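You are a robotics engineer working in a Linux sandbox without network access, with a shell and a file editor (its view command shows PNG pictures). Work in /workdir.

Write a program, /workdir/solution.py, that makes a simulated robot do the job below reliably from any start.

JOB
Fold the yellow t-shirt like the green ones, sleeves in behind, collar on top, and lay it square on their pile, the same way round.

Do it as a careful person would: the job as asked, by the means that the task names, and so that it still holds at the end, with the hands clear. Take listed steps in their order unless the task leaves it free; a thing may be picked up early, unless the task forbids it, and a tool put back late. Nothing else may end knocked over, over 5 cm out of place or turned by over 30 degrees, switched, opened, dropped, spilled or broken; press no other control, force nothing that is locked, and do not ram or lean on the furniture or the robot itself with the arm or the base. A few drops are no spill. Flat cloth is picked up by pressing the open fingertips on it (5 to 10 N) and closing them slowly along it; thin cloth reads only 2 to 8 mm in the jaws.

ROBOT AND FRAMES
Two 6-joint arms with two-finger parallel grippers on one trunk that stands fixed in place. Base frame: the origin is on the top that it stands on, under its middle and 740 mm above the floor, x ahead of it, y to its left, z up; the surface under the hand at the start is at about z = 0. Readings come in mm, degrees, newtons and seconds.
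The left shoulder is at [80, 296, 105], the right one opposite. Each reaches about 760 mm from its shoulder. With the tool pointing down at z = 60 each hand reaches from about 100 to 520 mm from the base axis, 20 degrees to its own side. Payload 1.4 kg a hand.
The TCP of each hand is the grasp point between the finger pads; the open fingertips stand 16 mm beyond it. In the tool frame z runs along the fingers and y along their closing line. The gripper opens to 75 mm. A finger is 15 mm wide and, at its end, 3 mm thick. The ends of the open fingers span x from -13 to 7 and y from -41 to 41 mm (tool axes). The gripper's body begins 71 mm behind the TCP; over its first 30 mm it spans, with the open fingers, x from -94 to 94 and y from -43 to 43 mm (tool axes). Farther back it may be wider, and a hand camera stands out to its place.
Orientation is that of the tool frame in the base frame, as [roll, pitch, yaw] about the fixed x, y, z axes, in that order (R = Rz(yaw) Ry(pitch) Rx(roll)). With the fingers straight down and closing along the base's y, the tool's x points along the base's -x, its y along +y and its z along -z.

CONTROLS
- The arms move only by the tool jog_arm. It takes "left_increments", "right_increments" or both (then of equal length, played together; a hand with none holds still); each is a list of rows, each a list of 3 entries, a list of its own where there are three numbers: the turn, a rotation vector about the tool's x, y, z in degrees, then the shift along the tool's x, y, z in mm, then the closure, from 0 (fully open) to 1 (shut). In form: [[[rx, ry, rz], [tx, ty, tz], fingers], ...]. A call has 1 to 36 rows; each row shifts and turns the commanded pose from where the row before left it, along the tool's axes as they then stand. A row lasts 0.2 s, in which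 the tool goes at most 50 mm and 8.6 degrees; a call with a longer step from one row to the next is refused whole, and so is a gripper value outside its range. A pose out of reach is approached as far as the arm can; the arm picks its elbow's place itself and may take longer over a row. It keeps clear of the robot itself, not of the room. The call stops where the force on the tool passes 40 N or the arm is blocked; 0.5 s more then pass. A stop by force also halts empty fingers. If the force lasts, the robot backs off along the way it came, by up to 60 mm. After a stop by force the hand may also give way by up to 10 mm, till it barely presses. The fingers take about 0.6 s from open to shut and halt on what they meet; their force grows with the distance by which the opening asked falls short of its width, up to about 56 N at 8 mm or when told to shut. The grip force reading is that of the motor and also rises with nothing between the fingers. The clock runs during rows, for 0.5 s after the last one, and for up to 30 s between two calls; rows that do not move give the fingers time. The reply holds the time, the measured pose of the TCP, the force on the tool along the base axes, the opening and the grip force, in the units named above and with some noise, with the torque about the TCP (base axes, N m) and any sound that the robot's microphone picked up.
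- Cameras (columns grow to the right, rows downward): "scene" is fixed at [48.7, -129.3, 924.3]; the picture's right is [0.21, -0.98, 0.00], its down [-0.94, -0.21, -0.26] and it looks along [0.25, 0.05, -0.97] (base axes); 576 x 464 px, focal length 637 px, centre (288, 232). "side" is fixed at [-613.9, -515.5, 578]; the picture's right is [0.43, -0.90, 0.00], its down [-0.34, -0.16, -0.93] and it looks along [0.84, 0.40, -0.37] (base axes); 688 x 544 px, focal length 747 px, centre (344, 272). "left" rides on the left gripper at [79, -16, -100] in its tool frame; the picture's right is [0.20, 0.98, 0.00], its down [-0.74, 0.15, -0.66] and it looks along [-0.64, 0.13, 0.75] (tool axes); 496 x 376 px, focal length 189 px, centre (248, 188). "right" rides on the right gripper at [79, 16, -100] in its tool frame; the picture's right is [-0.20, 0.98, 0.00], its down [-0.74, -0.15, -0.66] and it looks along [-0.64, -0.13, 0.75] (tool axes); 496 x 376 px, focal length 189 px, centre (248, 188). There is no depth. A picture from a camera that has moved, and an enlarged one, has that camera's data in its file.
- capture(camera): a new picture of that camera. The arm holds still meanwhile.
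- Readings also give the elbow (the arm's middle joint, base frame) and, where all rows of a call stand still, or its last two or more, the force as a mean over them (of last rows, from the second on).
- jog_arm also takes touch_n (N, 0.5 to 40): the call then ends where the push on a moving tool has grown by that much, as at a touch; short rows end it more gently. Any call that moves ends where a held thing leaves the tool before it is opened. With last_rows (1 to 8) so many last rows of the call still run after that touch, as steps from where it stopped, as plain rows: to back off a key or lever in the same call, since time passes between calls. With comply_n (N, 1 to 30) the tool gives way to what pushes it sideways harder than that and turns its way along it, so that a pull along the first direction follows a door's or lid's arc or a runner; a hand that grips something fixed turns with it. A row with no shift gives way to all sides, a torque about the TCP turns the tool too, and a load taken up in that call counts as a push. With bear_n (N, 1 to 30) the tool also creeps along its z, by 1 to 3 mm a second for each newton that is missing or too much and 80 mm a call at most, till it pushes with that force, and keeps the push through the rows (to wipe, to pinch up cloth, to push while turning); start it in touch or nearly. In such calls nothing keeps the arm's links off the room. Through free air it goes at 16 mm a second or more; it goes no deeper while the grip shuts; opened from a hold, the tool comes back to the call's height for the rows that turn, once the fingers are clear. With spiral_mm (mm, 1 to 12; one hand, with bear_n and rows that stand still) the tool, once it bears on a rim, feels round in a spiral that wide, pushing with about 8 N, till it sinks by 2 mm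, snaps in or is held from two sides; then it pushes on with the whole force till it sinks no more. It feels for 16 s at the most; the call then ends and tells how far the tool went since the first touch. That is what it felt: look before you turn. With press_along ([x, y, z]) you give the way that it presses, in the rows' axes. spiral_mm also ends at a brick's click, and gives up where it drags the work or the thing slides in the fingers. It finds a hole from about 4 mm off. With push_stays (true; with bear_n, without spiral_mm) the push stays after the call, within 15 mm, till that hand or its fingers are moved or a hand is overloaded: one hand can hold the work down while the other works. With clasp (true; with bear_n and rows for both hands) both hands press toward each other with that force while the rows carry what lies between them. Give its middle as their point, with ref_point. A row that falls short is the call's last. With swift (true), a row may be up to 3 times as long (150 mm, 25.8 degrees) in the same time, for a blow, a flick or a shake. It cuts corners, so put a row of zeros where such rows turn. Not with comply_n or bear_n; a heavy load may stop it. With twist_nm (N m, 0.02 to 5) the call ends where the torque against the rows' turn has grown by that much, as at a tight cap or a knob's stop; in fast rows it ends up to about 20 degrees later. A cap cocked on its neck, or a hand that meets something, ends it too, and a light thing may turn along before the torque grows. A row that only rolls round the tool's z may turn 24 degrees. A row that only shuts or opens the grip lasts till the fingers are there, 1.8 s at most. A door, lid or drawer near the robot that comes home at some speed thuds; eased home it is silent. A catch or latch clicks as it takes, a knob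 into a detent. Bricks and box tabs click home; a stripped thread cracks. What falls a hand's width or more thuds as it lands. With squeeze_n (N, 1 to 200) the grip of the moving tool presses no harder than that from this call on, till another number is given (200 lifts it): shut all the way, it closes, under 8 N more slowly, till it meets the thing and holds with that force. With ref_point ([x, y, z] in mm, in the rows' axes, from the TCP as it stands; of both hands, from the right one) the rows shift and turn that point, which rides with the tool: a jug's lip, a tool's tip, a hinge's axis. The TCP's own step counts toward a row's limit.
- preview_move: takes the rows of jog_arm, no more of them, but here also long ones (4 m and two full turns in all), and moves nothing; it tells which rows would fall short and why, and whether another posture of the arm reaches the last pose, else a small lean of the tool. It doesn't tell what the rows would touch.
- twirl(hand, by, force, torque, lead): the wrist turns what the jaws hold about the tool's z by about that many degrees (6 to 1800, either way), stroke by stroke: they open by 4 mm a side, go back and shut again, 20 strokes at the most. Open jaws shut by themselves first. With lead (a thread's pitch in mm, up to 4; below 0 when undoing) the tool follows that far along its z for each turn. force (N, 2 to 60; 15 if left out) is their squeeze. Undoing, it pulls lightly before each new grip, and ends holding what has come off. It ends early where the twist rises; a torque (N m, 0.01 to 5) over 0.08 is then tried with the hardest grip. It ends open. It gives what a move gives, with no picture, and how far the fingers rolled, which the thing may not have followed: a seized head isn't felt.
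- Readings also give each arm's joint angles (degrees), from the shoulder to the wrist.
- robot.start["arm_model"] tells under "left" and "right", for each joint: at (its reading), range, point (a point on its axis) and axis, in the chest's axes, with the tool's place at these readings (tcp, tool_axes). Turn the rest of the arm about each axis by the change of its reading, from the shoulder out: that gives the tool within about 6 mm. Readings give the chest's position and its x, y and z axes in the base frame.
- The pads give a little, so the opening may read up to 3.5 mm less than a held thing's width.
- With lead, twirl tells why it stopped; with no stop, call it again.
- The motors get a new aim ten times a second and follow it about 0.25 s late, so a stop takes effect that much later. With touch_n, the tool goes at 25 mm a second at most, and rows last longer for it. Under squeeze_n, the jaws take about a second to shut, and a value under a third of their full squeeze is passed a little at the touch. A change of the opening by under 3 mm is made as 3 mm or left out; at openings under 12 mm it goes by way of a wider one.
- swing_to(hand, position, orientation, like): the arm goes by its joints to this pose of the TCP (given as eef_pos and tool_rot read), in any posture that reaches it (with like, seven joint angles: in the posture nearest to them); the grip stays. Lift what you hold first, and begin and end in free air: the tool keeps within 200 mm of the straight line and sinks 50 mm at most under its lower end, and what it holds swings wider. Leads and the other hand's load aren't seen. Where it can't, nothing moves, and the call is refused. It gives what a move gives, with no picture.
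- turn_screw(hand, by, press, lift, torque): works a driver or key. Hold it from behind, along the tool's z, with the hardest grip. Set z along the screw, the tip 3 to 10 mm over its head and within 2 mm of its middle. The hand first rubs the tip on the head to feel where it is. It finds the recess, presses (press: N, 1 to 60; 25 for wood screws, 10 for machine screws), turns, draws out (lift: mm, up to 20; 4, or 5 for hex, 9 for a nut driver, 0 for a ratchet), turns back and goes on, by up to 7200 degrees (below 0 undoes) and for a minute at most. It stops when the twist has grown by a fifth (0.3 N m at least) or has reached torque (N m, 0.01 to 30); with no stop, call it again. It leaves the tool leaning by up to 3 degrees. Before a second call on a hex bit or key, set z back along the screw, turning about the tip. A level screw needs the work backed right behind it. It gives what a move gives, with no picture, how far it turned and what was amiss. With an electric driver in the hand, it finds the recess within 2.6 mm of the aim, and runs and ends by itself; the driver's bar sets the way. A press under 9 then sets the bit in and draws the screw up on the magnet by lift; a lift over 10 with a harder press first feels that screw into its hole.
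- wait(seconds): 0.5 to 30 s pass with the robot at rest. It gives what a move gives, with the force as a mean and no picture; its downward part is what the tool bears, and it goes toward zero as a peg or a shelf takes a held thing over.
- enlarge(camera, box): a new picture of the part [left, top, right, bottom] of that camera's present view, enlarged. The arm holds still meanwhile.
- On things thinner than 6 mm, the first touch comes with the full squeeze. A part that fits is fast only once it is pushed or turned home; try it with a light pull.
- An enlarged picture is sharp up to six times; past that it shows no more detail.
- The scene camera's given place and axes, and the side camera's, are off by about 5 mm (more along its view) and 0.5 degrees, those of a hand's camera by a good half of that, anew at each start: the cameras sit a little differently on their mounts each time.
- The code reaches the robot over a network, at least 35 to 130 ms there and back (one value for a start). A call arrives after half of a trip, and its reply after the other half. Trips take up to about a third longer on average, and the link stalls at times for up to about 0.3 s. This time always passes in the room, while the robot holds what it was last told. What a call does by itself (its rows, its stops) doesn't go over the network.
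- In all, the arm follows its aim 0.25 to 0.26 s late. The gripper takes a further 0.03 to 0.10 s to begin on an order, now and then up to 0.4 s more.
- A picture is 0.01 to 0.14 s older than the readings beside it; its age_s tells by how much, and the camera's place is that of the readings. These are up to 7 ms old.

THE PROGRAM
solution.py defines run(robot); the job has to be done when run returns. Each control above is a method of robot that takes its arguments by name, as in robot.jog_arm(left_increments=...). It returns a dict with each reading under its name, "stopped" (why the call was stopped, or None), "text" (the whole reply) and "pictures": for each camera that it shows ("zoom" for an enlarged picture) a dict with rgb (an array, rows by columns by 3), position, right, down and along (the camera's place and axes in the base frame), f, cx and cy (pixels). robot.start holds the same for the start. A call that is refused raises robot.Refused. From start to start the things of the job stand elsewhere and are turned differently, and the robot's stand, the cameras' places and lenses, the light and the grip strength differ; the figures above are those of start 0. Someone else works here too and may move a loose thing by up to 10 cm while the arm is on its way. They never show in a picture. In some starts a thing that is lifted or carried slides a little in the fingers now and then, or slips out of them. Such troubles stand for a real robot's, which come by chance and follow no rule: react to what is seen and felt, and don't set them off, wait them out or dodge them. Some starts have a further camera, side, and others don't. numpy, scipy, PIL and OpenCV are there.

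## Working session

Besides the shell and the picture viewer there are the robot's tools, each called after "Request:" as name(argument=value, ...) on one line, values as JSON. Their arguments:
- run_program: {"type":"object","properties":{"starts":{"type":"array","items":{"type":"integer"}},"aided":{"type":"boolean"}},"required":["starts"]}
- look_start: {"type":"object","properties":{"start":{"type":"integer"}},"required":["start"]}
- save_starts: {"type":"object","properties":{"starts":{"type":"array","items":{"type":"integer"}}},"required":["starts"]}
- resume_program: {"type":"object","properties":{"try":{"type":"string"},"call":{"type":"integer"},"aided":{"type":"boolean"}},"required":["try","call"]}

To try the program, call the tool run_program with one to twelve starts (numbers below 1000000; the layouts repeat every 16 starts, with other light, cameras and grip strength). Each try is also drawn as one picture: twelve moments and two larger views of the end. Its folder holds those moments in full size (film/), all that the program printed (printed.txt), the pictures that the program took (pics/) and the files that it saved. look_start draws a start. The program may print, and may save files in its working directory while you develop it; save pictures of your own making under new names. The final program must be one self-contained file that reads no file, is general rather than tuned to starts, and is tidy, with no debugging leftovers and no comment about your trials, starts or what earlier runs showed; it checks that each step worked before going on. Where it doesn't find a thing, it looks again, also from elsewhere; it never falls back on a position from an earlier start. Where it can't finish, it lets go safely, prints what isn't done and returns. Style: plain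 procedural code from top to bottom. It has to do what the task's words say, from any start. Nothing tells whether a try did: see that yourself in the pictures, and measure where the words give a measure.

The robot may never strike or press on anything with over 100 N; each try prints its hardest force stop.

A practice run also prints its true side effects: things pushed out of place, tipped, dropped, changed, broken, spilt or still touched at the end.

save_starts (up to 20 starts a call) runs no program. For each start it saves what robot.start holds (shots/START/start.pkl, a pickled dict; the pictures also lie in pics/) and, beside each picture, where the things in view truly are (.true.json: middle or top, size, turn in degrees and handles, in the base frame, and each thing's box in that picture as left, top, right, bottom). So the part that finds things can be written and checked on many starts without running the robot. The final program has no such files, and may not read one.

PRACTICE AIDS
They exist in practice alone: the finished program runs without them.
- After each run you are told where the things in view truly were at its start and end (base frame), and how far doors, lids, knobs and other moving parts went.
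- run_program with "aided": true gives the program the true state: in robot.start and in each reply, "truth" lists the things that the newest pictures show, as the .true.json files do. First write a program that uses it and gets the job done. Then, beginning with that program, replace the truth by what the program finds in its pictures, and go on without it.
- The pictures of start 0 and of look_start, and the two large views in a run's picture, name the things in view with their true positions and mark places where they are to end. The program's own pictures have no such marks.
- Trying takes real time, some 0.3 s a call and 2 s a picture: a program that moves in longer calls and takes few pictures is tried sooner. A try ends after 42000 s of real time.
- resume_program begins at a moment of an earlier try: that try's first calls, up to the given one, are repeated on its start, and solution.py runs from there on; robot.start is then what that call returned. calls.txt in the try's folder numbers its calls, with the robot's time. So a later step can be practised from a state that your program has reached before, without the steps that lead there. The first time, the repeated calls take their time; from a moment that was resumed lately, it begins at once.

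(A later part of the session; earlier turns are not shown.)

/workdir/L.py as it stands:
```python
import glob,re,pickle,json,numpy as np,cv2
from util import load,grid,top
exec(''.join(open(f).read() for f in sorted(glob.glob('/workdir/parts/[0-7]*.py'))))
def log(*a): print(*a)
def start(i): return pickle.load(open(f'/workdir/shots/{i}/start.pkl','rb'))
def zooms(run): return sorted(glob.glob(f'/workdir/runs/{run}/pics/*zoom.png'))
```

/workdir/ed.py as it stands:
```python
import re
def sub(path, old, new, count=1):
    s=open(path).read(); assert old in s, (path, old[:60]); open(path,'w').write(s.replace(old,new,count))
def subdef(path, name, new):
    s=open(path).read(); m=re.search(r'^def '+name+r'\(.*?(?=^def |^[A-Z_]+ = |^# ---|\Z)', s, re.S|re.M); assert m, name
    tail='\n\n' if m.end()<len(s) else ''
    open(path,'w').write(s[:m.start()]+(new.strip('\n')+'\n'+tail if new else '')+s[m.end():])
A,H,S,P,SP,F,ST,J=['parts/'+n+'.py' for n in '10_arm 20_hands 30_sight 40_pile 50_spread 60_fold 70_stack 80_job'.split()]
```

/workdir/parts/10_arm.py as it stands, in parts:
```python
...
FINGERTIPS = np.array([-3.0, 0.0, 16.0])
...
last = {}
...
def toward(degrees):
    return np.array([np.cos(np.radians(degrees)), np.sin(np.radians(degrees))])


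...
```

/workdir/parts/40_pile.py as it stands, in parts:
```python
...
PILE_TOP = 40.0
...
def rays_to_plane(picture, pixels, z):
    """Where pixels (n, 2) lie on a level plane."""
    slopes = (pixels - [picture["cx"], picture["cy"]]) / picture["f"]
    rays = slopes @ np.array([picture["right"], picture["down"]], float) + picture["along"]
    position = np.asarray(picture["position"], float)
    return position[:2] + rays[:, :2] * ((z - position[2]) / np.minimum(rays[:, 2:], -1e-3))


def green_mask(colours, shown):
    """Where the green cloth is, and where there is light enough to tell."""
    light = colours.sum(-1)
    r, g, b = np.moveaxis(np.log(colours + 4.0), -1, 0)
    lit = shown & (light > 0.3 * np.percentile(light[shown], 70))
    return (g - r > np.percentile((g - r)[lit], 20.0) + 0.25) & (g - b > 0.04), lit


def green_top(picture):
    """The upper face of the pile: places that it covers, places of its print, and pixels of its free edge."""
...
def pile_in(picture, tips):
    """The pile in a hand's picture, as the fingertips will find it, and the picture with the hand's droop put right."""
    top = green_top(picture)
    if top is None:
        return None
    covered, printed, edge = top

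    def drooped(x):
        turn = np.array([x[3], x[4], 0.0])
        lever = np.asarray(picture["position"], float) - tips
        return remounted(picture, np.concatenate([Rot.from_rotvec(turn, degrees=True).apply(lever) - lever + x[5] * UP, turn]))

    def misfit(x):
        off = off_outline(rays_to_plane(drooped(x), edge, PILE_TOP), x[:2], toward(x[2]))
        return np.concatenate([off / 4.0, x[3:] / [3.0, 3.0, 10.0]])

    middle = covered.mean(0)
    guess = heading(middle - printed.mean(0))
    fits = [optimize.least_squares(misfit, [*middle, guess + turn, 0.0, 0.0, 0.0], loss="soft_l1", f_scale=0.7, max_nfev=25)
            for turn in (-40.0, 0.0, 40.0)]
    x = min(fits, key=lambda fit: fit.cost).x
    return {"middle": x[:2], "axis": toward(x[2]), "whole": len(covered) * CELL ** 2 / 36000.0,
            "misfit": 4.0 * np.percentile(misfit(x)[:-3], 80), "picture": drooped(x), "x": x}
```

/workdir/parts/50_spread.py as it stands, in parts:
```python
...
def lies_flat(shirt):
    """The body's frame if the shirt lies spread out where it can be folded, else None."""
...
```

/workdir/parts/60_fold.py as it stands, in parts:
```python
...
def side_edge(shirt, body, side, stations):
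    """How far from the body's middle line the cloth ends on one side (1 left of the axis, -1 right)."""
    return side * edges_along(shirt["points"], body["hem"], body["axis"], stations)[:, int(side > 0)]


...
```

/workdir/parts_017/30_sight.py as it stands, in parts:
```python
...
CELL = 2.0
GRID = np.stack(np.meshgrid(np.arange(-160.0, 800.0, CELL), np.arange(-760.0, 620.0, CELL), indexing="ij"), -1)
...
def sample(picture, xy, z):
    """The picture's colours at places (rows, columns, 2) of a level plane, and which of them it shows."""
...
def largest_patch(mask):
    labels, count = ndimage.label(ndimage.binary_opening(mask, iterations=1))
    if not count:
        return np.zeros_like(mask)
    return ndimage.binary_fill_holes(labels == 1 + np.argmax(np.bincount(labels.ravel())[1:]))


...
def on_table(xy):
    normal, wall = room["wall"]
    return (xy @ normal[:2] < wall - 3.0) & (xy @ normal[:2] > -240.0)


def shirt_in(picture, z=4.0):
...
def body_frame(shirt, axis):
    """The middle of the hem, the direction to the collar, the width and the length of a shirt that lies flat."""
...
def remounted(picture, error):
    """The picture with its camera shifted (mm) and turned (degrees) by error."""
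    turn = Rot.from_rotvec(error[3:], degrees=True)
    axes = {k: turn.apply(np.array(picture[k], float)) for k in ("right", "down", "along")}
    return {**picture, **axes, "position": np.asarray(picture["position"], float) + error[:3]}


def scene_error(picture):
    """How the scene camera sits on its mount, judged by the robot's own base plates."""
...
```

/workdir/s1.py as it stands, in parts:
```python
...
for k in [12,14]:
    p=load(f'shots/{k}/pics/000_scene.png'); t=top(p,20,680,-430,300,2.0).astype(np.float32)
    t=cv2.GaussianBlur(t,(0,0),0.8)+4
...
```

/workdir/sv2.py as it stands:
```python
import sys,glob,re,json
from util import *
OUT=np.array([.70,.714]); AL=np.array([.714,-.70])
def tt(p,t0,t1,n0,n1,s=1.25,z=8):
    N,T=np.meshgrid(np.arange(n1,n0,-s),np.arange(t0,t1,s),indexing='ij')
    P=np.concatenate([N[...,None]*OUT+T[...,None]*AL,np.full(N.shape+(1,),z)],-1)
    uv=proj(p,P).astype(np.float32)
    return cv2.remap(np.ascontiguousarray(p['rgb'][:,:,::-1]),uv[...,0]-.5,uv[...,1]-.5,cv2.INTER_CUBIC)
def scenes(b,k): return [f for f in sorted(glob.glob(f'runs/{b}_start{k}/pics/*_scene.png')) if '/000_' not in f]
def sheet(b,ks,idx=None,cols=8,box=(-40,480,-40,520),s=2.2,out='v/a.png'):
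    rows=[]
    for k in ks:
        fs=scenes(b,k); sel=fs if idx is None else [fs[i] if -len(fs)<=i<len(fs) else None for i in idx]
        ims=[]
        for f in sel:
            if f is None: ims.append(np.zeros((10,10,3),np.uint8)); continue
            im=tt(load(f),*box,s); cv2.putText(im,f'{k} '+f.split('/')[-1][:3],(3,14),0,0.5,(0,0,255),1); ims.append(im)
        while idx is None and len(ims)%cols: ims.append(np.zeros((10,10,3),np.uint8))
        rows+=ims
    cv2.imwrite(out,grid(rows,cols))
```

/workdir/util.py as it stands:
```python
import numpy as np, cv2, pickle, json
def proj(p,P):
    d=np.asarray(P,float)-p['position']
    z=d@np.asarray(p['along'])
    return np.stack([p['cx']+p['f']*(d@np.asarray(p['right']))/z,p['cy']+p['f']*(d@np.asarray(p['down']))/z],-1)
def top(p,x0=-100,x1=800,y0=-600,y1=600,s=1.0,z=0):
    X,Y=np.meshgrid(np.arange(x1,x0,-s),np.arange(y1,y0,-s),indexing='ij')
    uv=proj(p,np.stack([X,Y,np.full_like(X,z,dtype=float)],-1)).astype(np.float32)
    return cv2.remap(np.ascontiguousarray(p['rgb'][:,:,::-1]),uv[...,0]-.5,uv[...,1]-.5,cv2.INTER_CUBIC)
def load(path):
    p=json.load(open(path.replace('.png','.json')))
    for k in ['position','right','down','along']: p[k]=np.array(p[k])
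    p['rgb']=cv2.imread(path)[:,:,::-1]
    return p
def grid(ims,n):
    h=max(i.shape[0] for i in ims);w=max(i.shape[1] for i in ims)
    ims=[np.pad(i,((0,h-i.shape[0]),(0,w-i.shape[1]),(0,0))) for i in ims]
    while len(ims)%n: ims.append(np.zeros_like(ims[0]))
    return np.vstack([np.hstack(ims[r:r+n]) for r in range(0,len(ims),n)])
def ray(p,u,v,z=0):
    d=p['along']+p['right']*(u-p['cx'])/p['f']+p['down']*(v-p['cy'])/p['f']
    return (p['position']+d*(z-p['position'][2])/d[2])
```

View /workdir/runs/018_start17/film.png

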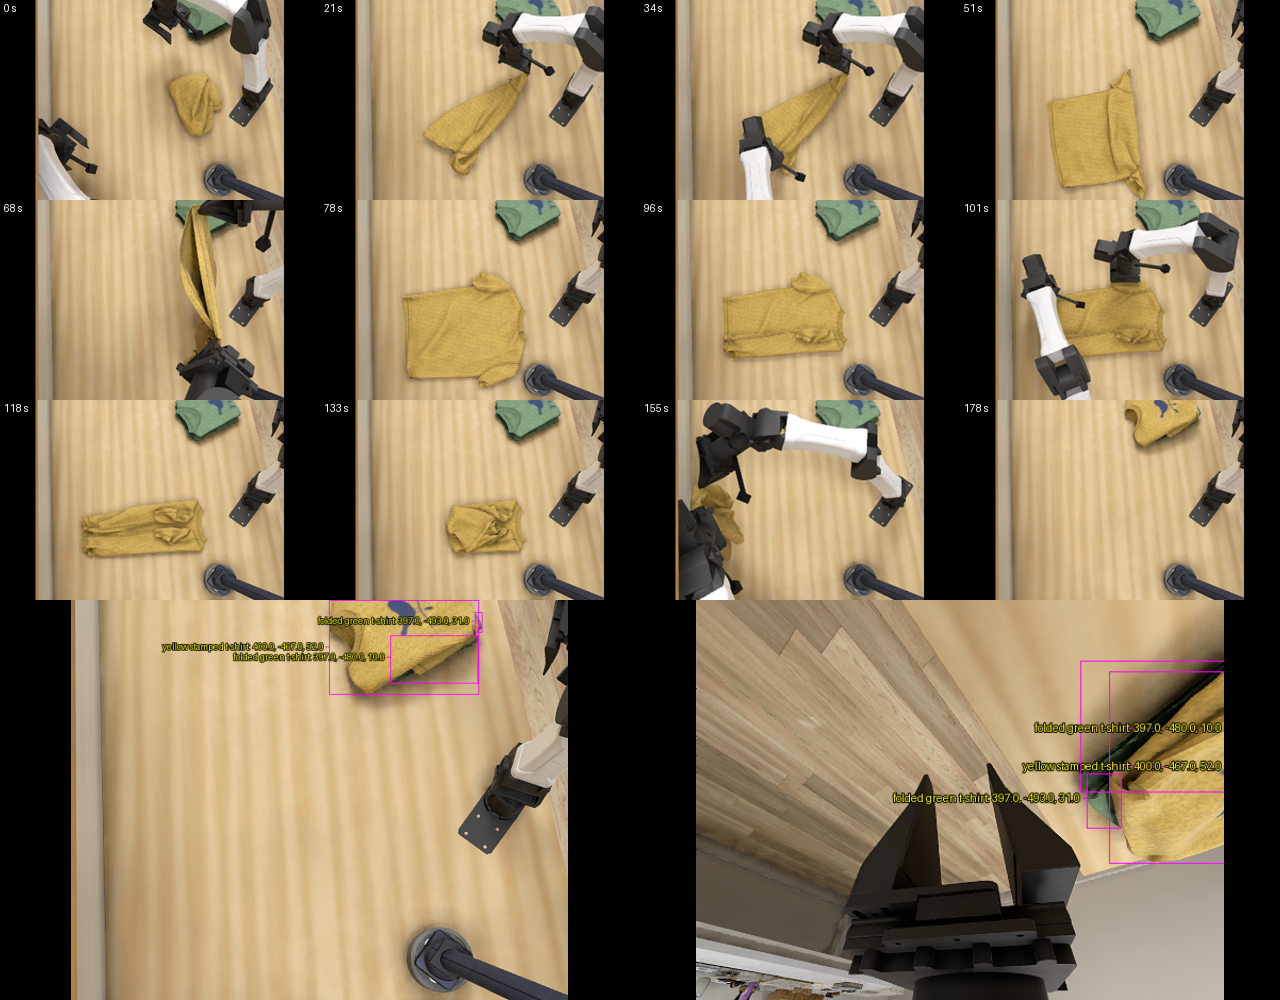

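```bash
cd /workdir && for k in 0 1 2 3 4 5 6 7 8 9 10 11; do echo "017 $k: $(grep -E 'HALF|BOX|FINAL|UNFIN|STRIP' runs/017_start$k/log.txt | cut -c1-150 | tr '\n' '|')"; done; cat mock.py | head -80; cat t.py
```

```text
017 0: STRIP 94.0 [[89, 94, 97, 100, 102, 104, 103, 109, 112, 111], [108, 99, 96, 93, 93, 90, 87, 82, 82, 76]] [113. 108.]|STRIP 110.0 [[92, 97, 100, 102, 104, 104, 101, 100, 98, 100], [112, 100, 97, 94, 94, 90, 86, 81, 79, 73]] [104. 112.]|STRIP 125.2 [[92, 97, 100, 102, 104, 104, 101, 102, 98, 100], [79, 85, 89, 90, 92, 90, 86, 81, 81, 73]] [105.  92.]|HALF 125.2 427 193 [[9.0, 84.0], [32.0, 79.0]] -2|
017 1: STRIP 101.3 [[104, 103, 102, 101, 101, 101, 98, 104, 101, 101], [98, 93, 90, 93, 93, 94, 94, 90, 94, 97]] [104.  98.]|HALF 101.3 427 196 [[13.0, 97.0], [25.0, 105.0]] -4|BOX 121.8 [249. -44.] -138 [200. 212.] 0.98 10|BOX 168.6 [ 401. -479.] 68 [226. 241.] 0.98 9|FINAL [13.  5.] 0|
017 2: STRIP 104.3 [[97, 101, 102, 103, 102, 101, 98, 108, 116, 123], [83, 79, 90, 95, 99, 103, 100, 101, 103, 99]] [123. 103.]|STRIP 121.3 [[100, 104, 105, 105, 104, 103, 97, 96, 96, 94], [83, 80, 90, 95, 99, 103, 100, 100, 100, 98]] [106. 104.]|HALF 121.3 431 201 [[11.0, 83.0], [35.0, 98.0]] -14|BOX 144.9 [235. -31.] -139 [196. 215.] 0.98 11|BOX 186.2 [ 523. -343.] 30 [229. 245.] 0.95 11|FINAL [29.  6.] 0|
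017 3: STRIP 124.1 [[95, 95, 98, 99, 100, 101, 100, 102, 108, 112], [101, 107, 103, 103, 105, 104, 104, 104, 104, 102]] [112. 107.]|STRIP 136.3 [[107, 106, 108, 107, 107, 107, 104, 99, 96, 99], [103, 109, 106, 105, 106, 105, 105, 106, 104, 102]] [108. 109.]|STRIP 155.7 [[107, 106, 108, 107, 107, 107, 104, 99, 96, 99], [108, 92, 96, 101, 102, 105, 107, 108, 110, 107]] [108. 111.]|STRIP 169.6 [[111, 109, 110, 110, 109, 108, 104, 99, 95, 96], [66, 70, 82, 91, 97, 104, 107, 111, 114, 116]] [111. 116.]|STRIP 181.0 [[111, 109, 110, 110, 110, 108, 105, 101, 96, 98], [80, 82, 89, 96, 99, 104, 107, 106, 106, 99]] [111. 107.]|HALF 181.0 415 208 [[8.0, 92.0], [20.0, 102.0]] -9|BOX 201.5 [255. -47.] -131 [202. 224.] 0.97 9|
017 4: UNFINISHED time cap|
017 5: STRIP 103.4 [[85, 90, 92, 93, 94, 97, 96, 96, 96, 97], [93, 96, 98, 97, 98, 98, 98, 97, 96, 93]] [98. 99.]|HALF 103.4 437 192 [[17.0, 84.0], [20.0, 91.0]] -4|BOX 123.5 [225. -51.] -134 [184. 197.] 0.93 10|BOX 165.1 [ 461. -291.] 17 [191. 224.] 0.87 8|FINAL [-9. 30.] 1|
017 6: STRIP 91.4 [[88, 81, 83, 83, 86, 86, 88, 91, 92, 91], [96, 91, 97, 94, 96, 102, 100, 97, 99, 99]] [ 92. 103.]|HALF 91.4 427 180 [[10.0, 95.0], [26.0, 92.0]] -4|BOX 107.9 [257. -50.] -139 [198. 218.] 0.98 12|BOX 146.5 [ 457. -361.] 85 [222. 265.] 0.92 13|FINAL [10. 69.] 5|
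017 7: STRIP 102.1 [[89, 90, 92, 93, 92, 92, 90, 113, 91, 88], [95, 85, 85, 89, 94, 99, 99, 100, 100, 99]] [114. 101.]|STRIP 119.0 [[99, 98, 96, 93, 88, 82, 73, 86, 76, 73], [96, 85, 85, 89, 94, 99, 99, 100, 101, 100]] [ 99. 102.]|HALF 119.0 427 183 [[11.0, 88.0], [25.0, 106.0]] -16|BOX 150.1 [237. -53.] -136 [174. 211.] 0.95 9|BOX 190.1 [ 403. -405.] 63 [223. 243.] 0.86 14|FINAL [29.  8.] 1|
017 8: STRIP 151.8 [[89, 98, 100, 99, 98, 97, 99, 111, 90, 82], [94, 89, 100, 109, 113, 114, 112, 114, 114, 110]] [115. 114.]|STRIP 168.1 [[103, 106, 105, 104, 98, 94, 88, 97, 90, 68], [94, 88, 100, 109, 113, 112, 112, 116, 118, 117]] [107. 118.]|STRIP 183.2 [[103, 106, 105, 104, 99, 94, 89, 98, 90, 69], [99, 92, 100, 109, 112, 111, 109, 104, 98, 107]] [107. 112.]|STRIP 197.6 [[103, 106, 105, 104, 99, 94, 89, 98, 90, 68], [107, 93, 94, 89, 73, 83, 95, 104, 114, 122]] [107. 122.]|STRIP 213.1 [[103, 106, 105, 104, 99, 96, 89, 97, 93, 65], [107, 93, 94, 91, 79, 85, 93, 94, 92, 85]] [107. 107.]|HALF 213.1 427 199 [[13.0, 99.0], [33.0, 109.0]] 5|BOX 246.0 [215. -52.] -138 [201. 234.] 0.94 11|
017 9: STRIP 107.0 [[107, 108, 106, 102, 100, 100, 100, 100, 101, 100], [97, 92, 77, 83, 88, 83, 83, 98, 101, 88]] [108. 101.]|HALF 107.0 424 189 [[9.0, 97.0], [27.0, 106.0]] 2|BOX 133.7 [238. -39.] -140 [203. 197.] 0.97 10|BOX 173.7 [ 587. -350.] 6 [215. 264.] 0.91 15|FINAL [64.  8.] -14|
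017 10: STRIP 105.8 [[94, 96, 98, 99, 100, 101, 101, 105, 111, 114], [93, 87, 88, 93, 98, 100, 100, 99, 97, 97]] [116. 101.]|STRIP 122.3 [[110, 109, 109, 108, 106, 105, 101, 99, 97, 94], [97, 88, 88, 91, 96, 98, 96, 94, 94, 93]] [110.  98.]|STRIP 134.2 [[78, 75, 82, 89, 95, 98, 101, 107, 108, 110], [100, 88, 86, 90, 94, 96, 96, 94, 94, 93]] [112. 100.]|STRIP 150.4 [[91, 90, 94, 96, 96, 97, 94, 95, 95, 93], [100, 88, 86, 90, 94, 96, 96, 93, 93, 91]] [ 97. 100.]|HALF 150.4 430 188 [[17.0, 90.0], [21.0, 102.0]] -5|BOX 175.4 [233. -37.] -138 [186. 221.] 0.98 13|BOX 211.1 [ 433. -372.] 77 [222. 244.] 0.86 9|FINAL [ 1. 31.] 12|
017 11: STRIP 93.8 [[90, 91, 92, 93, 94, 95, 98, 116, 79, 66], [89, 94, 95, 100, 105, 106, 106, 105, 104, 99]] [124. 106.]|STRIP 108.1 [[99, 95, 92, 90, 85, 78, 68, 85, 52, 51], [89, 94, 95, 100, 105, 106, 106, 105, 104, 102]] [ 99. 107.]|HALF 108.1 429 190 [[5.0, 90.0], [21.0, 98.0]] -6|BOX 132.6 [247. -58.] -128 [209. 220.] 0.97 12|BOX 169.8 [ 458. -384.] 69 [224. 240.] 0.95 16|FINAL [32. 35.] 9|
from util import load
import glob, pickle, sys, os, numpy as np
from scipy.spatial.transform import Rotation as Rot
PILE=[[449,-400,-61],[397,-492,-24],[500,-366,-57],[450,-426,-71],[472,-367,-62],[474,-321,-73],[525,-378,-11],[406,-432,-29],[475,-325,-52],[524,-372,-68],[470,-387,-26],[469,-441,-32]]
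class Mock:
    class Refused(Exception): pass
    def __init__(s,i,truths=(),pics=()):
        s.pics=[load(p) if isinstance(p,str) else p for p in pics]
        s.start=pickle.load(open(f'/workdir/shots/{i}/start.pkl','rb')); s.start['truth']=[dict(name='green',centre=PILE[i][:2]+[31],yaw=PILE[i][2])]; s.r=dict(s.start); s.truths=list(truths)
        s.P={h:[np.array(s.r[h+'_eef_pos']),Rot.from_euler('xyz',s.r[h+'_tool_rot'],degrees=True)] for h in ('left','right')}
    def jog_arm(s,swift=False,**k):
        n=0
        for h in s.P:
            for t,sh,c in k.get(h+'_increments',[]):
                assert np.linalg.norm(t)<=(25.8 if swift else 8.6) and np.linalg.norm(sh)<=(150 if swift else 50),(t,sh)
                s.P[h][0]=s.P[h][0]+s.P[h][1].apply(sh); s.P[h][1]=s.P[h][1]*Rot.from_rotvec(t,degrees=True)
                s.r[h+'_finger_gap']=max(2,75*(1-c))
            n=max(n,len(k.get(h+'_increments',[])))
            s.r[h+'_eef_pos']=list(s.P[h][0]+[0,0,max(0,3-(s.P[h][0]+s.P[h][1].apply([-3,0,16]))[2])]); s.r[h+'_tool_rot']=list(s.P[h][1].as_euler('xyz',degrees=True))
        assert 0<n<=36
        s.r['time']=round(s.r['time']+0.2*n+0.6,1); return dict(s.r)
    def wait(s,seconds): return dict(s.r)
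    def swing_to(s,hand,position,orientation):
        s.P[hand]=[np.array(position),Rot.from_euler('xyz',orientation,degrees=True)]; s.r[hand+'_eef_pos']=list(position); s.r[hand+'_tool_rot']=list(orientation); return dict(s.r)
    def capture(s,camera):
        r=dict(s.r)
        if camera in s.P: r['pictures']={camera:hand_pic(s,camera)}
        if s.truths and camera=='scene':
            T=s.truths.pop(0); r['truth']=[dict(name='yellow',own_corners=T[:4],neck=T[4],lies_open=0,top_z=0)]
        return r
    def enlarge(s,camera,box):
        r=dict(s.r)
        if camera=='side': return r
        r['pictures']={'zoom':(s.pics.pop(0) if len(s.pics)>1 else s.pics[0]) if s.pics else s.start['pictures'][camera]}; return r
def test(i,truths,pics=(),path='/workdir/solution.py'):
    os.makedirs('/tmp/m',exist_ok=True); os.chdir('/tmp/m'); open('log.txt','w').close()
    g={}; exec(open(path).read(),g); m=Mock(i,truths,pics); g['run'](m); print('T',m.r['time']); return open('log.txt').read()

def hand_pic(s,h):
    p=dict(s.start['pictures'][h]); R0=Rot.from_euler('xyz',s.start[h+'_tool_rot'],degrees=True); R=s.P[h][1]*R0.inv()
    p['position']=s.P[h][0]+R.apply(np.array(p['position'])-s.start[h+'_eef_pos'])
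    for k in ('right','down','along'): p[k]=R.apply(p[k])
    p['rgb']=np.full_like(p['rgb'],120); return p
def Z(run,k=-1): return sorted(glob.glob(f'/workdir/runs/{run}/pics/*zoom.png'))[k]

import cv2
N=np.array([.7,.714]);TT=np.array([.714,-.7])
def syn(poly):
    from util import proj
    p=dict(position=np.array([300.,0,900]),right=np.array([0,-1.,0]),down=np.array([-1.,0,0]),along=np.array([0,0,-1.]),f=500,cx=350,cy=350)
    im=np.full((700,700,3),(215,180,130),np.uint8); cv2.fillPoly(im,[proj(p,[[*(t*TT+n*N),0] for t,n in poly]).astype(np.int32)],(200,170,70)); p['rgb']=im; return p
def rect(t0,t1,n0,n1): return syn([(t0,n0),(t1,n0),(t1,n1),(t0,n1)])
from mock import *
import sys,time
PILE+= [[493,-341,-45],[450,-528,-41],[449,-374,-75],[479,-364,-40]]
def S(run,k): return load(sorted(glob.glob(f'/workdir/runs/{run}/pics/*zoom.png'))[k])
def poly_pic(m,pts):
    from util import proj
    p=dict(m.start['pictures']['scene']); p={k:(np.array(v) if k in('position','right','down','along') else v) for k,v in p.items()}
    q0=m.g['remounted'](p,m.g['room']['scene error']); im=np.full(p['rgb'].shape,(215,180,130),np.uint8); cv2.fillPoly(im,[proj(q0,[[*q,0] for q in pts]).astype(np.int32)],(200,170,70)); p['rgb']=im; return p
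def green_pic(m,p,i,yellow=False):
    from util import proj
    p={k:(np.array(v) if k in('position','right','down','along') else v) for k,v in p.items()}
    H=m.g['HALF_TOP']; o=np.vstack([H,(H*[1,-1])[::-1]]); d=m.g['toward'](PILE[i][2]+90); F=np.array([d,[-d[1],d[0]]]); im=np.full(p['rgb'].shape,(215,180,130),np.uint8)
    for q,c in ((o,(200,170,70) if yellow else (120,160,120)),(np.array([[-30,-30],[-30,30],[-70,30],[-70,-30]]),(50,70,120))):
        cv2.fillPoly(im,[proj(p,np.c_[q@F+PILE[i][:2],np.full(len(q),40)]).astype(np.int32)],c)
    p['rgb']=im; return p
class M(Mock):
    def capture(s,camera):
        r=dict(s.r); g=s.g
        if camera=='scene':
            k=s.k; s.k+=1; tn=lambda t,n:t*TT+n*N
            import inspect; fr=inspect.stack()[2]; who=fr.function
            if k==0: p=s.start['pictures']['scene']
            elif k<4:
                j=s.i if s.i<12 and s.i!=8 else 10; p=S(f'016_start{j}',k-1)
                if j!=s.i: p=g['remounted'](p,g['scene_error'](pickle.load(open(f'/workdir/shots/{j}/start.pkl','rb'))['pictures']['scene'])-g['room']['scene error'])
            elif who=='fold_sides':
                b=s.body=fr.frame.f_locals['body']; e=g['remounted']; p=poly_pic(s,[b['hem']+b['axis']*v+g['left_of'](b['axis'])*u for v,u in ((0,70),(0,-70),(420,-98),(420,98))])
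            elif who=='fold_hem_up': b=s.body; p=poly_pic(s,[b['hem']+b['axis']*v+g['left_of'](b['axis'])*u for v,u in ((192,83),(192,-83),(420,-98),(420,98))])
            else:
                p=s.start['pictures']['scene']
        elif camera=='right' and s.r['right_eef_pos'][2]>100: p=green_pic(s,hand_pic(s,camera),s.i,'placed' in open('log.txt').read())
        else: p=hand_pic(s,camera)
        r['pictures']={camera:p}; return r
    def enlarge(s,camera,box): return dict(s.r)
def go(i):
    os.makedirs('/tmp/m',exist_ok=True); os.chdir('/tmp/m'); open('log.txt','w').close()
    g={}; exec(compile(open('/workdir/solution.py').read(),'solution.py','exec'),g); m=M(i); m.g=g; m.i=i; m.k=0; t=time.time(); g['run'](m); print('==',i,'T',m.r['time'],'cpu',round(time.time()-t,1)); return open('log.txt').read()
if __name__=='__main__':
    for i in sys.argv[2:]:
        print('\n'.join(l[:190] for l in go(int(i)).split('\n') if any(k in l for k in sys.argv[1].split(','))))
```

```bash
cd /workdir && ls runs/018_start17/pics | tail -12; python - <<E
import json,glob
f=sorted(glob.glob('runs/018_start17/pics/*true.json'))
print(len(f)); 
if f: print(open(f[-1]).read()[:1800])
print(open(sorted(glob.glob('shots/0/pics/*scene*true.json'))[0]).read()[:1500])
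E
tail -5 runs/018_start17/printed.txt; tail -12 runs/018_start17/calls.txt | cut -c1-150
```

```text
093_right.json
093_right.png
097_scene.json
097_scene.png
099_right.json
099_right.png
101_right.json
101_right.png
102_right.json
102_right.png
107_right.json
107_right.png
0
{"time_s": 0.0, "things": [{"name": "yellow stamped t-shirt", "centre": [228.0, -173.0, 30.0], "corners": [[133.0, -224.0, 2.0], [241.0, -271.0, 35.0], [327.0, -157.0, 50.0], [161.0, -63.0, 19.0]], "top_z": 78.0, "own_corners": [[195.0, -189.0, 2.0], [161.0, -141.0, 2.0], [174.0, -181.0, 23.0], [252.0, -148.0, 2.0]], "lies_open": 0.21, "neck": [207.0, -104.0, 2.0], "box": [259, 201, 416, 349]}, {"name": "folded green t-shirt", "centre": [449.0, -400.0, 31.0], "size": [189.0, 229.0, 21.0], "yaw": -61.0, "tilt": 0, "foot_top_z": [21.0, 42.0], "box": [449, 108, 576, 244]}, {"name": "folded green t-shirt", "centre": [455.0, -392.0, 10.0], "size": [189.0, 229.0, 21.0], "yaw": -63.0, "tilt": 0, "foot_top_z": [-2.0, 22.0], "box": [444, 120, 479, 207]}]}
77 162.8 s jog_arm
78 162.9 s capture
79 167.4 s jog_arm
80 167.5 s capture
81 169.2 s jog_arm
82 169.3 s capture
83 169.4 s capture
84 171.3 s jog_arm
85 172.3 s jog_arm
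86 174.9 s jog_arm
87 175.0 s capture
88 177.8 s jog_arm
```

```bash
cd /workdir && python - <<E
from L import *
import glob
ims=[]
for f in sorted(glob.glob('runs/01[678]_start*/log.txt')):
    d=f[:-8]
    if 'PILE' not in open(f).read() and 'pile of green' not in open(f).read(): continue
    best=None
    for q in sorted(glob.glob(d+'/pics/*_right.png'))[1:]:
        p=load(q)
        if p['position'][2]>230 and p['position'][1]<-150: best=q; break
    if not best: continue
    p=load(best)
    c,sh=sample(p,GRID,40.); sh&=on_table(GRID)
    r,g,b=np.moveaxis(np.log(c+4.),-1,0); light=c.sum(-1); lit=sh&(light>0.3*np.percentile(light[sh],70))
    gr=(g-r)[lit]; gb=(g-b)[lit]
    m=largest_patch(lit&(g-r>0.06)&(g-b>0.04))
    print(d[5:],np.percentile(gr,[5,20,50]).round(2),'green',np.percentile((g-r)[m],[5,50,95]).round(2) if m.any() else None,np.percentile((g-b)[m],[10,50,95]).round(2) if m.any() else None,m.sum()*4, np.median(c[m],0))
E
```

```text
017_start1 [-0.14 -0.13 -0.12] green [0.17 0.21 0.29] [0.14 0.24 0.26] 32924 [119.89192  147.71399  116.265755]
017_start10 [-0.05 -0.04 -0.03] green [0.18 0.28 0.36] [0.12 0.22 0.24] 38412 [127.998146 170.89053  137.39267 ]
017_start11 [-0.15 -0.14 -0.13] green [0.15 0.2  0.28] [0.14 0.25 0.26] 34292 [119.99217 146.69583 114.32379]
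017_start2 [-0.16 -0.15 -0.13] green [0.15 0.18 0.26] [0.16 0.26 0.28] 36696 [135.74731 162.83217 124.66382]
017_start3 [-0.16 -0.15 -0.14] green [0.15 0.18 0.26] [0.15 0.25 0.27] 35100 [138.04736 165.32146 127.97236]
017_start5 [-0.17 -0.16 -0.14] green [0.15 0.17 0.25] [0.12 0.23 0.24] 34424 [146.0651  173.59155 138.35855]
017_start6 [-0.15 -0.14 -0.12] green [0.17 0.21 0.29] [0.13 0.24 0.27] 37720 [125.826035 155.33208  121.934975]
017_start7 [-0.17 -0.16 -0.15] green [0.15 0.17 0.24] [0.17 0.27 0.29] 36712 [142.69962 168.99567 129.04019]
017_start8 [-0.13 -0.11 -0.09] green [0.16 0.19 0.26] [0.12 0.21 0.23] 37124 [161.98897 195.5625  157.55106]
017_start9 [-0.16 -0.15 -0.13] green [0.15 0.18 0.26] [0.16 0.26 0.28] 33288 [149.16788 179.05185 137.962  ]
018_start16 [-0.13 -0.12 -0.1 ] green [0.18 0.23 0.32] [0.12 0.21 0.26] 32664 [110.25835 139.99936 113.44805]
018_start17 [-0.16 -0.14 -0.1 ] green [0.14 0.17 0.22] [0.14 0.24 0.28] 32600 [143.12701 171.14334 135.43323]
018_start18 [-0.21 -0.19 -0.17] green [0.12 0.14 0.22] [0.15 0.24 0.3 ] 33884 [125.26724 144.38159 112.80678]
018_start19 [-0.16 -0.14 -0.1 ] green [0.15 0.19 0.26] [0.16 0.26 0.29] 31364 [135.97334 164.07857 126.4499 ]
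018_start21 [-0.13 -0.12 -0.1 ] green [0.17 0.22 0.3 ] [0.18 0.27 0.32] 37648 [120.72156 149.77737 114.34611]
018_start24 [-0.22 -0.2  -0.18] green [0.12 0.14 0.2 ] [0.2  0.3  0.32] 40328 [110.81061 127.37721  93.72702]
018_start26 [-0.11 -0.1  -0.08] green [0.19 0.25 0.31] [0.15 0.25 0.28] 35564 [ 99.98258 128.6689   99.9021 ]
```

```bash
cd /workdir && python - <<E
from L import *
import glob
ims=[]
for q in sorted(glob.glob('runs/018_start19/pics/*_right.png'))[1:]:
    p=load(q)
    if not (p['position'][2]>200 and p['position'][1]<-100): continue
    c,sh=sample(p,GRID,40.); sh&=on_table(GRID)
    r,g,b=np.moveaxis(np.log(c+4.),-1,0); light=c.sum(-1); lit=sh&(light>0.3*np.percentile(light[sh],70))
    gr=(g-r)[lit]
    m=largest_patch(lit&(g-r>0.06)&(g-b>0.04))
    t=green_top(p)
    print(q[-14:],np.percentile(gr,[5,20,50]).round(2),'green',np.percentile((g-r)[m],[5,50,95]).round(2) if m.any() else None,m.sum()*4, np.median(c[m],0).round(), np.percentile(light[m],[5,25,50,75,95]).round(), len(t[0])*4 if t else None)
    im=p['rgb'][:,:,::-1].copy(); v=c[:,:,::-1].astype(np.uint8).copy()
    if t is not None:
        ij=((t[0]-GRID[0,0])/2).astype(int); v[ij[:,0],ij[:,1],2]=255
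    ims+= [cv2.resize(im,(372,282)), cv2.resize(v[180:430,40:370],(372,282))]
cv2.imwrite('v/a.png',grid(ims[:12],4))
E
grep PILE runs/018_start19/log.txt
```

```text
/074_right.png [-0.16 -0.14 -0.1 ] green [0.15 0.19 0.26] 31364 [136. 164. 126.] [285. 402. 426. 447. 474.] 29924
/077_right.png [-0.11 -0.06 -0.  ] green [0.13 0.18 0.26] 34416 [187. 226. 175.] [399. 551. 587. 623. 665.] 9528
/079_right.png [-0.16 -0.15 -0.13] green [0.15 0.18 0.26] 31944 [142. 170. 133.] [259. 396. 444. 466. 487.] 29364
/081_right.png [-0.16 -0.14 -0.1 ] green [0.14 0.19 0.27] 28440 [152. 183. 144.] [302. 432. 479. 505. 526.] 26284
/083_right.png [-0.11 -0.06 -0.  ] green [0.14 0.18 0.26] 34516 [185. 223. 173.] [392. 543. 581. 618. 658.] 12920
/086_right.png [-0.16 -0.14 -0.08] green [0.13 0.18 0.24] 30444 [156. 187. 147.] [330. 447. 490. 512. 531.] 28464
/088_right.png [-0.1  -0.02 -0.  ] green [0.16 0.19 0.2 ] 9144 [194. 235. 180.] [376. 544. 610. 638. 659.] None
/090_right.png [-0.18 -0.1  -0.01] green [0.14 0.17 0.19] 12872 [190. 226. 177.] [363. 555. 594. 618. 640.] None
PILE 132.1 [ 413. -270.  290.   45.  -15.   90.    1.] [ 457.3 -445.    18.2   -2.1   -0.4   23.9] 0.83 3.1
PILE 135.7 [ 357. -445.  290.   45.  -15.  -90.    1.] [ 302.8 -528.    80.9   -0.   -15.3 -296. ] 0.26 0.2
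PILE 137.6 [ 203. -478.  290.   45.  -15.  -90.    1.] [ 450.7 -529.9  110.1  -16.3    2.8   46.9] 0.82 2.9
PILE 139.2 [ 237. -513.  290.   45.  -15.  -90.    1.] [ 466.1 -442.4   17.1   -1.4    0.9   26.9] 0.73 2.1
PILE 141.1 [ 366. -442.  290.   45.  -15.  -90.    1.] [ 332.9 -350.2   64.4  -25.6  -24.2 -267. ] 0.36 0.2
PILE 144.5 [ 283. -250.  290.   45.  -15.   90.    1.] [ 470.9 -454.7   17.5   -3.    -2.5   16.8] 0.79 4.4
```

View /workdir/v/a.png

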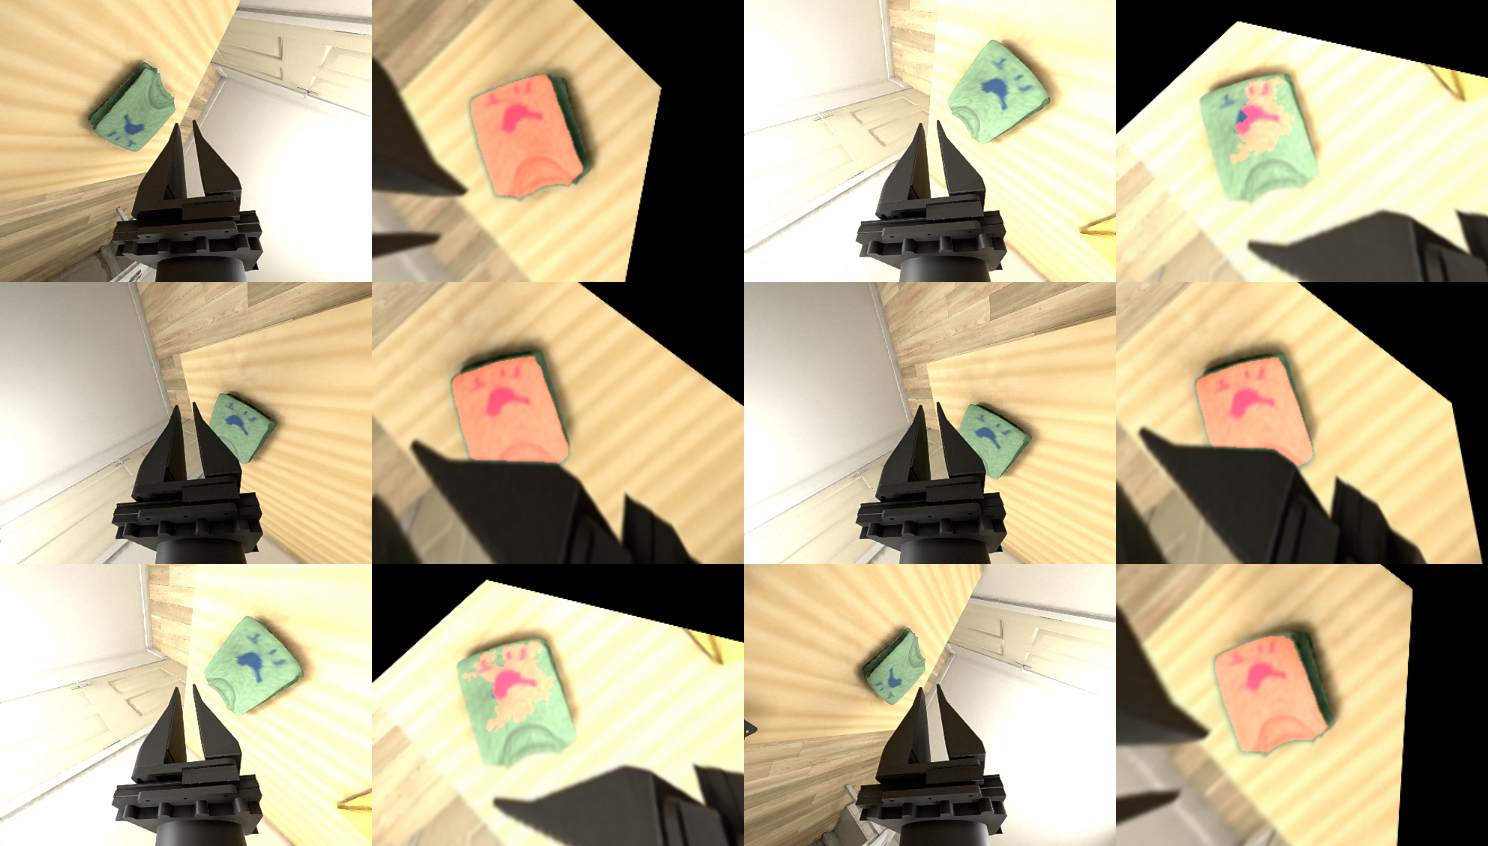

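```bash
cd /workdir && cp -r parts parts_018 && python - <<'E'
from ed import *
sub(P,'return (g - r > np.percentile((g - r)[lit], 20.0) + 0.25) & (g - b > 0.04), lit','return (g - r > max(np.percentile((g - r)[lit], 20.0) + 0.14, 0.04)) & (g - b > 0.04), lit')
sub(P,'''    x = min(fits, key=lambda fit: fit.cost).x
    return {"middle": x[:2], "axis": toward(x[2]), "whole": len(covered) * CELL ** 2 / 36000.0,
            "misfit": 4.0 * np.percentile(misfit(x)[:-3], 80), "picture": drooped(x), "x": x}''','''    x = min(fits, key=lambda fit: fit.cost).x
    seen = rays_to_plane(drooped(x), edge, PILE_TOP) - x[:2]
    bearings = np.unique(np.floor(np.degrees(np.arctan2(seen[:, 1], seen[:, 0])) / 10.0))
    sure = len(bearings) >= 33 and np.percentile(misfit(x)[:-3], 80) < 1.5 and (np.abs(x[3:]) < [9.0, 9.0, 50.0]).all()
    log("PILE", last.get("time"), x.round(1), len(bearings), (4.0 * np.percentile(misfit(x)[:-3], 80)).round(1), sure)  # DEV
    return {"middle": x[:2] if sure else middle, "axis": toward(x[2]), "sure": sure, "picture": drooped(x)}''')
E
python - <<'E'
from L import *
import L
XY=[(449,-400,29),(397,-492,66),(500,-366,33),(450,-426,19),(472,-367,28),(474,-321,17),(525,-378,79),(406,-432,61),(475,-325,38),(524,-372,22),(470,-387,64),(469,-441,58),(493,-341,45),(450,-528,49),(449,-374,15),(479,-364,50)]
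L.log=lambda *a: print('   ',*a)
for d in sorted(glob.glob('runs/018_start*'))+sorted(glob.glob('runs/017_start*'))[:6]:
    t=open(d+'/log.txt').read(); n=t.count('PILE')
    if not n: continue
    k=int(d.split('start')[1])%16; print(d,XY[k]); c=0
    for q in sorted(glob.glob(d+'/pics/*_right.png'))[1:]:
        p=load(q)
        if p['position'][2]>300 and p['position'][1]<-100 and c<n:
            c+=1
            R=np.array([p['right'],p['down'],p['along']]); lens=np.array([[-0.20,0.98,0.],[-0.74,-0.15,-0.66],[-0.64,-0.13,0.75]])
            ax=R.T@lens; tips=np.array(p['position'])+ax@(FINGERTIPS-[79,16,-100])
            pile_in(p,tips)
E
```

```text
runs/018_start16 (449, -400, 29)
    PILE None [ 470.7 -394.6   28.     0.6   -3.4   20.4] 29 1.6 False
    PILE None [ 470.5 -395.8   26.7    0.4   -5.8    9.5] 31 2.0 False
    PILE None [ 465.7 -406.1   29.1   -1.7   -0.9    4.3] 32 1.9 False
runs/018_start17 (397, -492, 66)
    PILE None [ 398.4 -493.7   68.5   -0.8    0.    18.6] 31 1.8 False
    PILE None [ 399.4 -499.7   68.    -0.8    0.8   22.2] 32 1.8 False
runs/018_start18 (500, -366, 33)
    PILE None [ 509.9 -375.2   30.3   -2.8    0.7   15.3] 29 3.3 False
runs/018_start19 (450, -426, 19)
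    PILE None [ 473.2 -431.6   17.2   -0.2   -4.    18.7] 28 2.0 False
    PILE None [ 458.6 -428.3   16.5    0.1   -0.1   19.7] 28 1.7 False
    PILE None [ 455.8 -529.7  112.2  -17.6   -2.1    2.7] 29 4.4 False
    PILE None [ 479.1 -536.7  110.4  -19.6   -7.4    0.7] 30 8.1 False
    PILE None [ 472.4 -435.6   18.9   -1.9   -4.4   -3.8] 28 1.9 False
    PILE None [ 473.3 -432.3   17.6   -0.6   -5.     1.5] 28 2.4 False
runs/018_start21 (474, -321, 17)
    PILE None [ 475.9 -325.5   16.7    1.1    0.7    9.7] 29 2.3 False
runs/018_start24 (475, -325, 38)
    PILE None [ 474.6 -339.    36.8   -2.9    7.4    0.7] 30 2.0 False
runs/018_start26 (470, -387, 64)
    PILE None [ 473.2 -392.1   65.2   -0.5    1.8   10. ] 34 1.5 True
runs/017_start1 (397, -492, 66)
    PILE None [ 396.3 -498.7   68.1   -2.3    1.6    5.8] 30 1.8 False
    PILE None [ 395.4 -501.1   68.3   -2.1    1.9   12.4] 32 1.8 False
runs/017_start10 (470, -387, 64)
    PILE None [ 472.3 -391.6   65.3   -0.8    1.2    2.8] 33 2.1 True
runs/017_start11 (469, -441, 58)
    PILE None [ 472.2 -426.    59.9    3.2    0.7   17.2] 32 1.7 False
runs/017_start2 (500, -366, 33)
    PILE None [ 506.5 -367.    30.6   -1.9   -0.5    6.8] 29 2.0 False
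    PILE None [ 489.5 -368.8   30.6   -4.     1.7    5.3] 28 1.6 False
runs/017_start3 (450, -426, 19)
    PILE None [ 446.  -425.8   18.3   -3.1    0.1   13.6] 29 1.7 False
```

```bash
cd /workdir && python - <<'E'
from L import *
from sv2 import scenes, tt
import L,pickle
L.log=lambda *a:None
ims=[]
for b,ks in (('017',range(12)),('018',range(16,28))):
  for k in ks:
    d=f'runs/{b}_start{k}'
    try: err=scene_error(load(d+'/pics/000_scene.png'))
    except Exception as e: err=np.zeros(6)
    for f in scenes(b,k):
        p=remounted(load(f),err); s=shirt_in(p)
        if s and s['area']>112000:
            bd=body_frame(s,-OUT); st=np.arange(270,400,5.)
            print(b,k,f[-13:-10],round(s['area']/1e3),round(bd['width']),round(bd['length']),[np.nanmax(side_edge(s,bd,sd,st)).round() for sd in(-1,1)],lies_flat(s) is not None)
            im=tt(p,-30,460,-20,480,2.6); cv2.putText(im,f'{b} {k}',(3,14),0,0.5,(0,0,255),1); ims.append(im)
cv2.imwrite('v/a.png',grid(ims[:32],8))
E
```

```text
017 0 032 136 311 430 [np.float64(187.0), np.float64(227.0)] True
017 0 047 114 261 424 [np.float64(140.0), np.float64(203.0)] False
017 1 031 132 310 422 [np.float64(186.0), np.float64(186.0)] True
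017 2 030 137 321 427 [np.float64(188.0), np.float64(217.0)] True
017 2 051 114 264 425 [np.float64(154.0), np.float64(190.0)] False
017 3 021 113 318 355 [np.float64(177.0), np.float64(236.0)] False
017 3 033 137 316 429 [np.float64(224.0), np.float64(215.0)] True
017 5 032 137 321 428 [np.float64(198.0), np.float64(200.0)] True
017 6 032 135 313 423 [np.float64(202.0), np.float64(194.0)] True
017 7 031 136 321 430 [np.float64(170.0), np.float64(195.0)] True
017 7 044 112 261 427 [np.float64(151.0), np.float64(164.0)] False
017 8 022 116 317 366 [np.float64(178.0), np.float64(229.0)] False
017 8 036 134 319 408 [np.float64(220.0), np.float64(222.0)] True
017 8 050 128 320 401 [np.float64(184.0), np.float64(186.0)] False
017 8 063 131 310 414 [np.float64(185.0), np.float64(199.0)] True
017 9 032 133 315 429 [np.float64(177.0), np.float64(186.0)] True
017 10 032 139 322 432 [np.float64(194.0), np.float64(205.0)] True
017 10 048 115 267 426 [np.float64(146.0), np.float64(180.0)] False
017 11 031 133 320 424 [np.float64(168.0), np.float64(200.0)] True
018 16 022 113 305 379 [np.float64(185.0), np.float64(202.0)] False
018 16 033 137 320 431 [np.float64(190.0), np.float64(189.0)] True
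018 17 037 131 309 417 [np.float64(193.0), np.float64(209.0)] True
018 18 030 139 322 428 [np.float64(196.0), np.float64(198.0)] True
018 19 020 118 322 365 [np.float64(229.0), np.float64(224.0)] False
018 19 032 140 322 437 [np.float64(182.0), np.float64(204.0)] True
018 20 043 126 294 418 [np.float64(204.0), np.float64(169.0)] False
018 20 054 123 291 415 [np.float64(199.0), np.float64(163.0)] False
018 20 064 125 290 417 [np.float64(196.0), np.float64(170.0)] False
018 21 033 139 316 430 [np.float64(223.0), np.float64(215.0)] True
018 22 030 134 310 426 [np.float64(201.0), np.float64(188.0)] True
018 24 033 139 319 428 [np.float64(198.0), np.float64(200.0)] True
018 26 031 130 302 426 [np.float64(186.0), np.float64(193.0)] True
```

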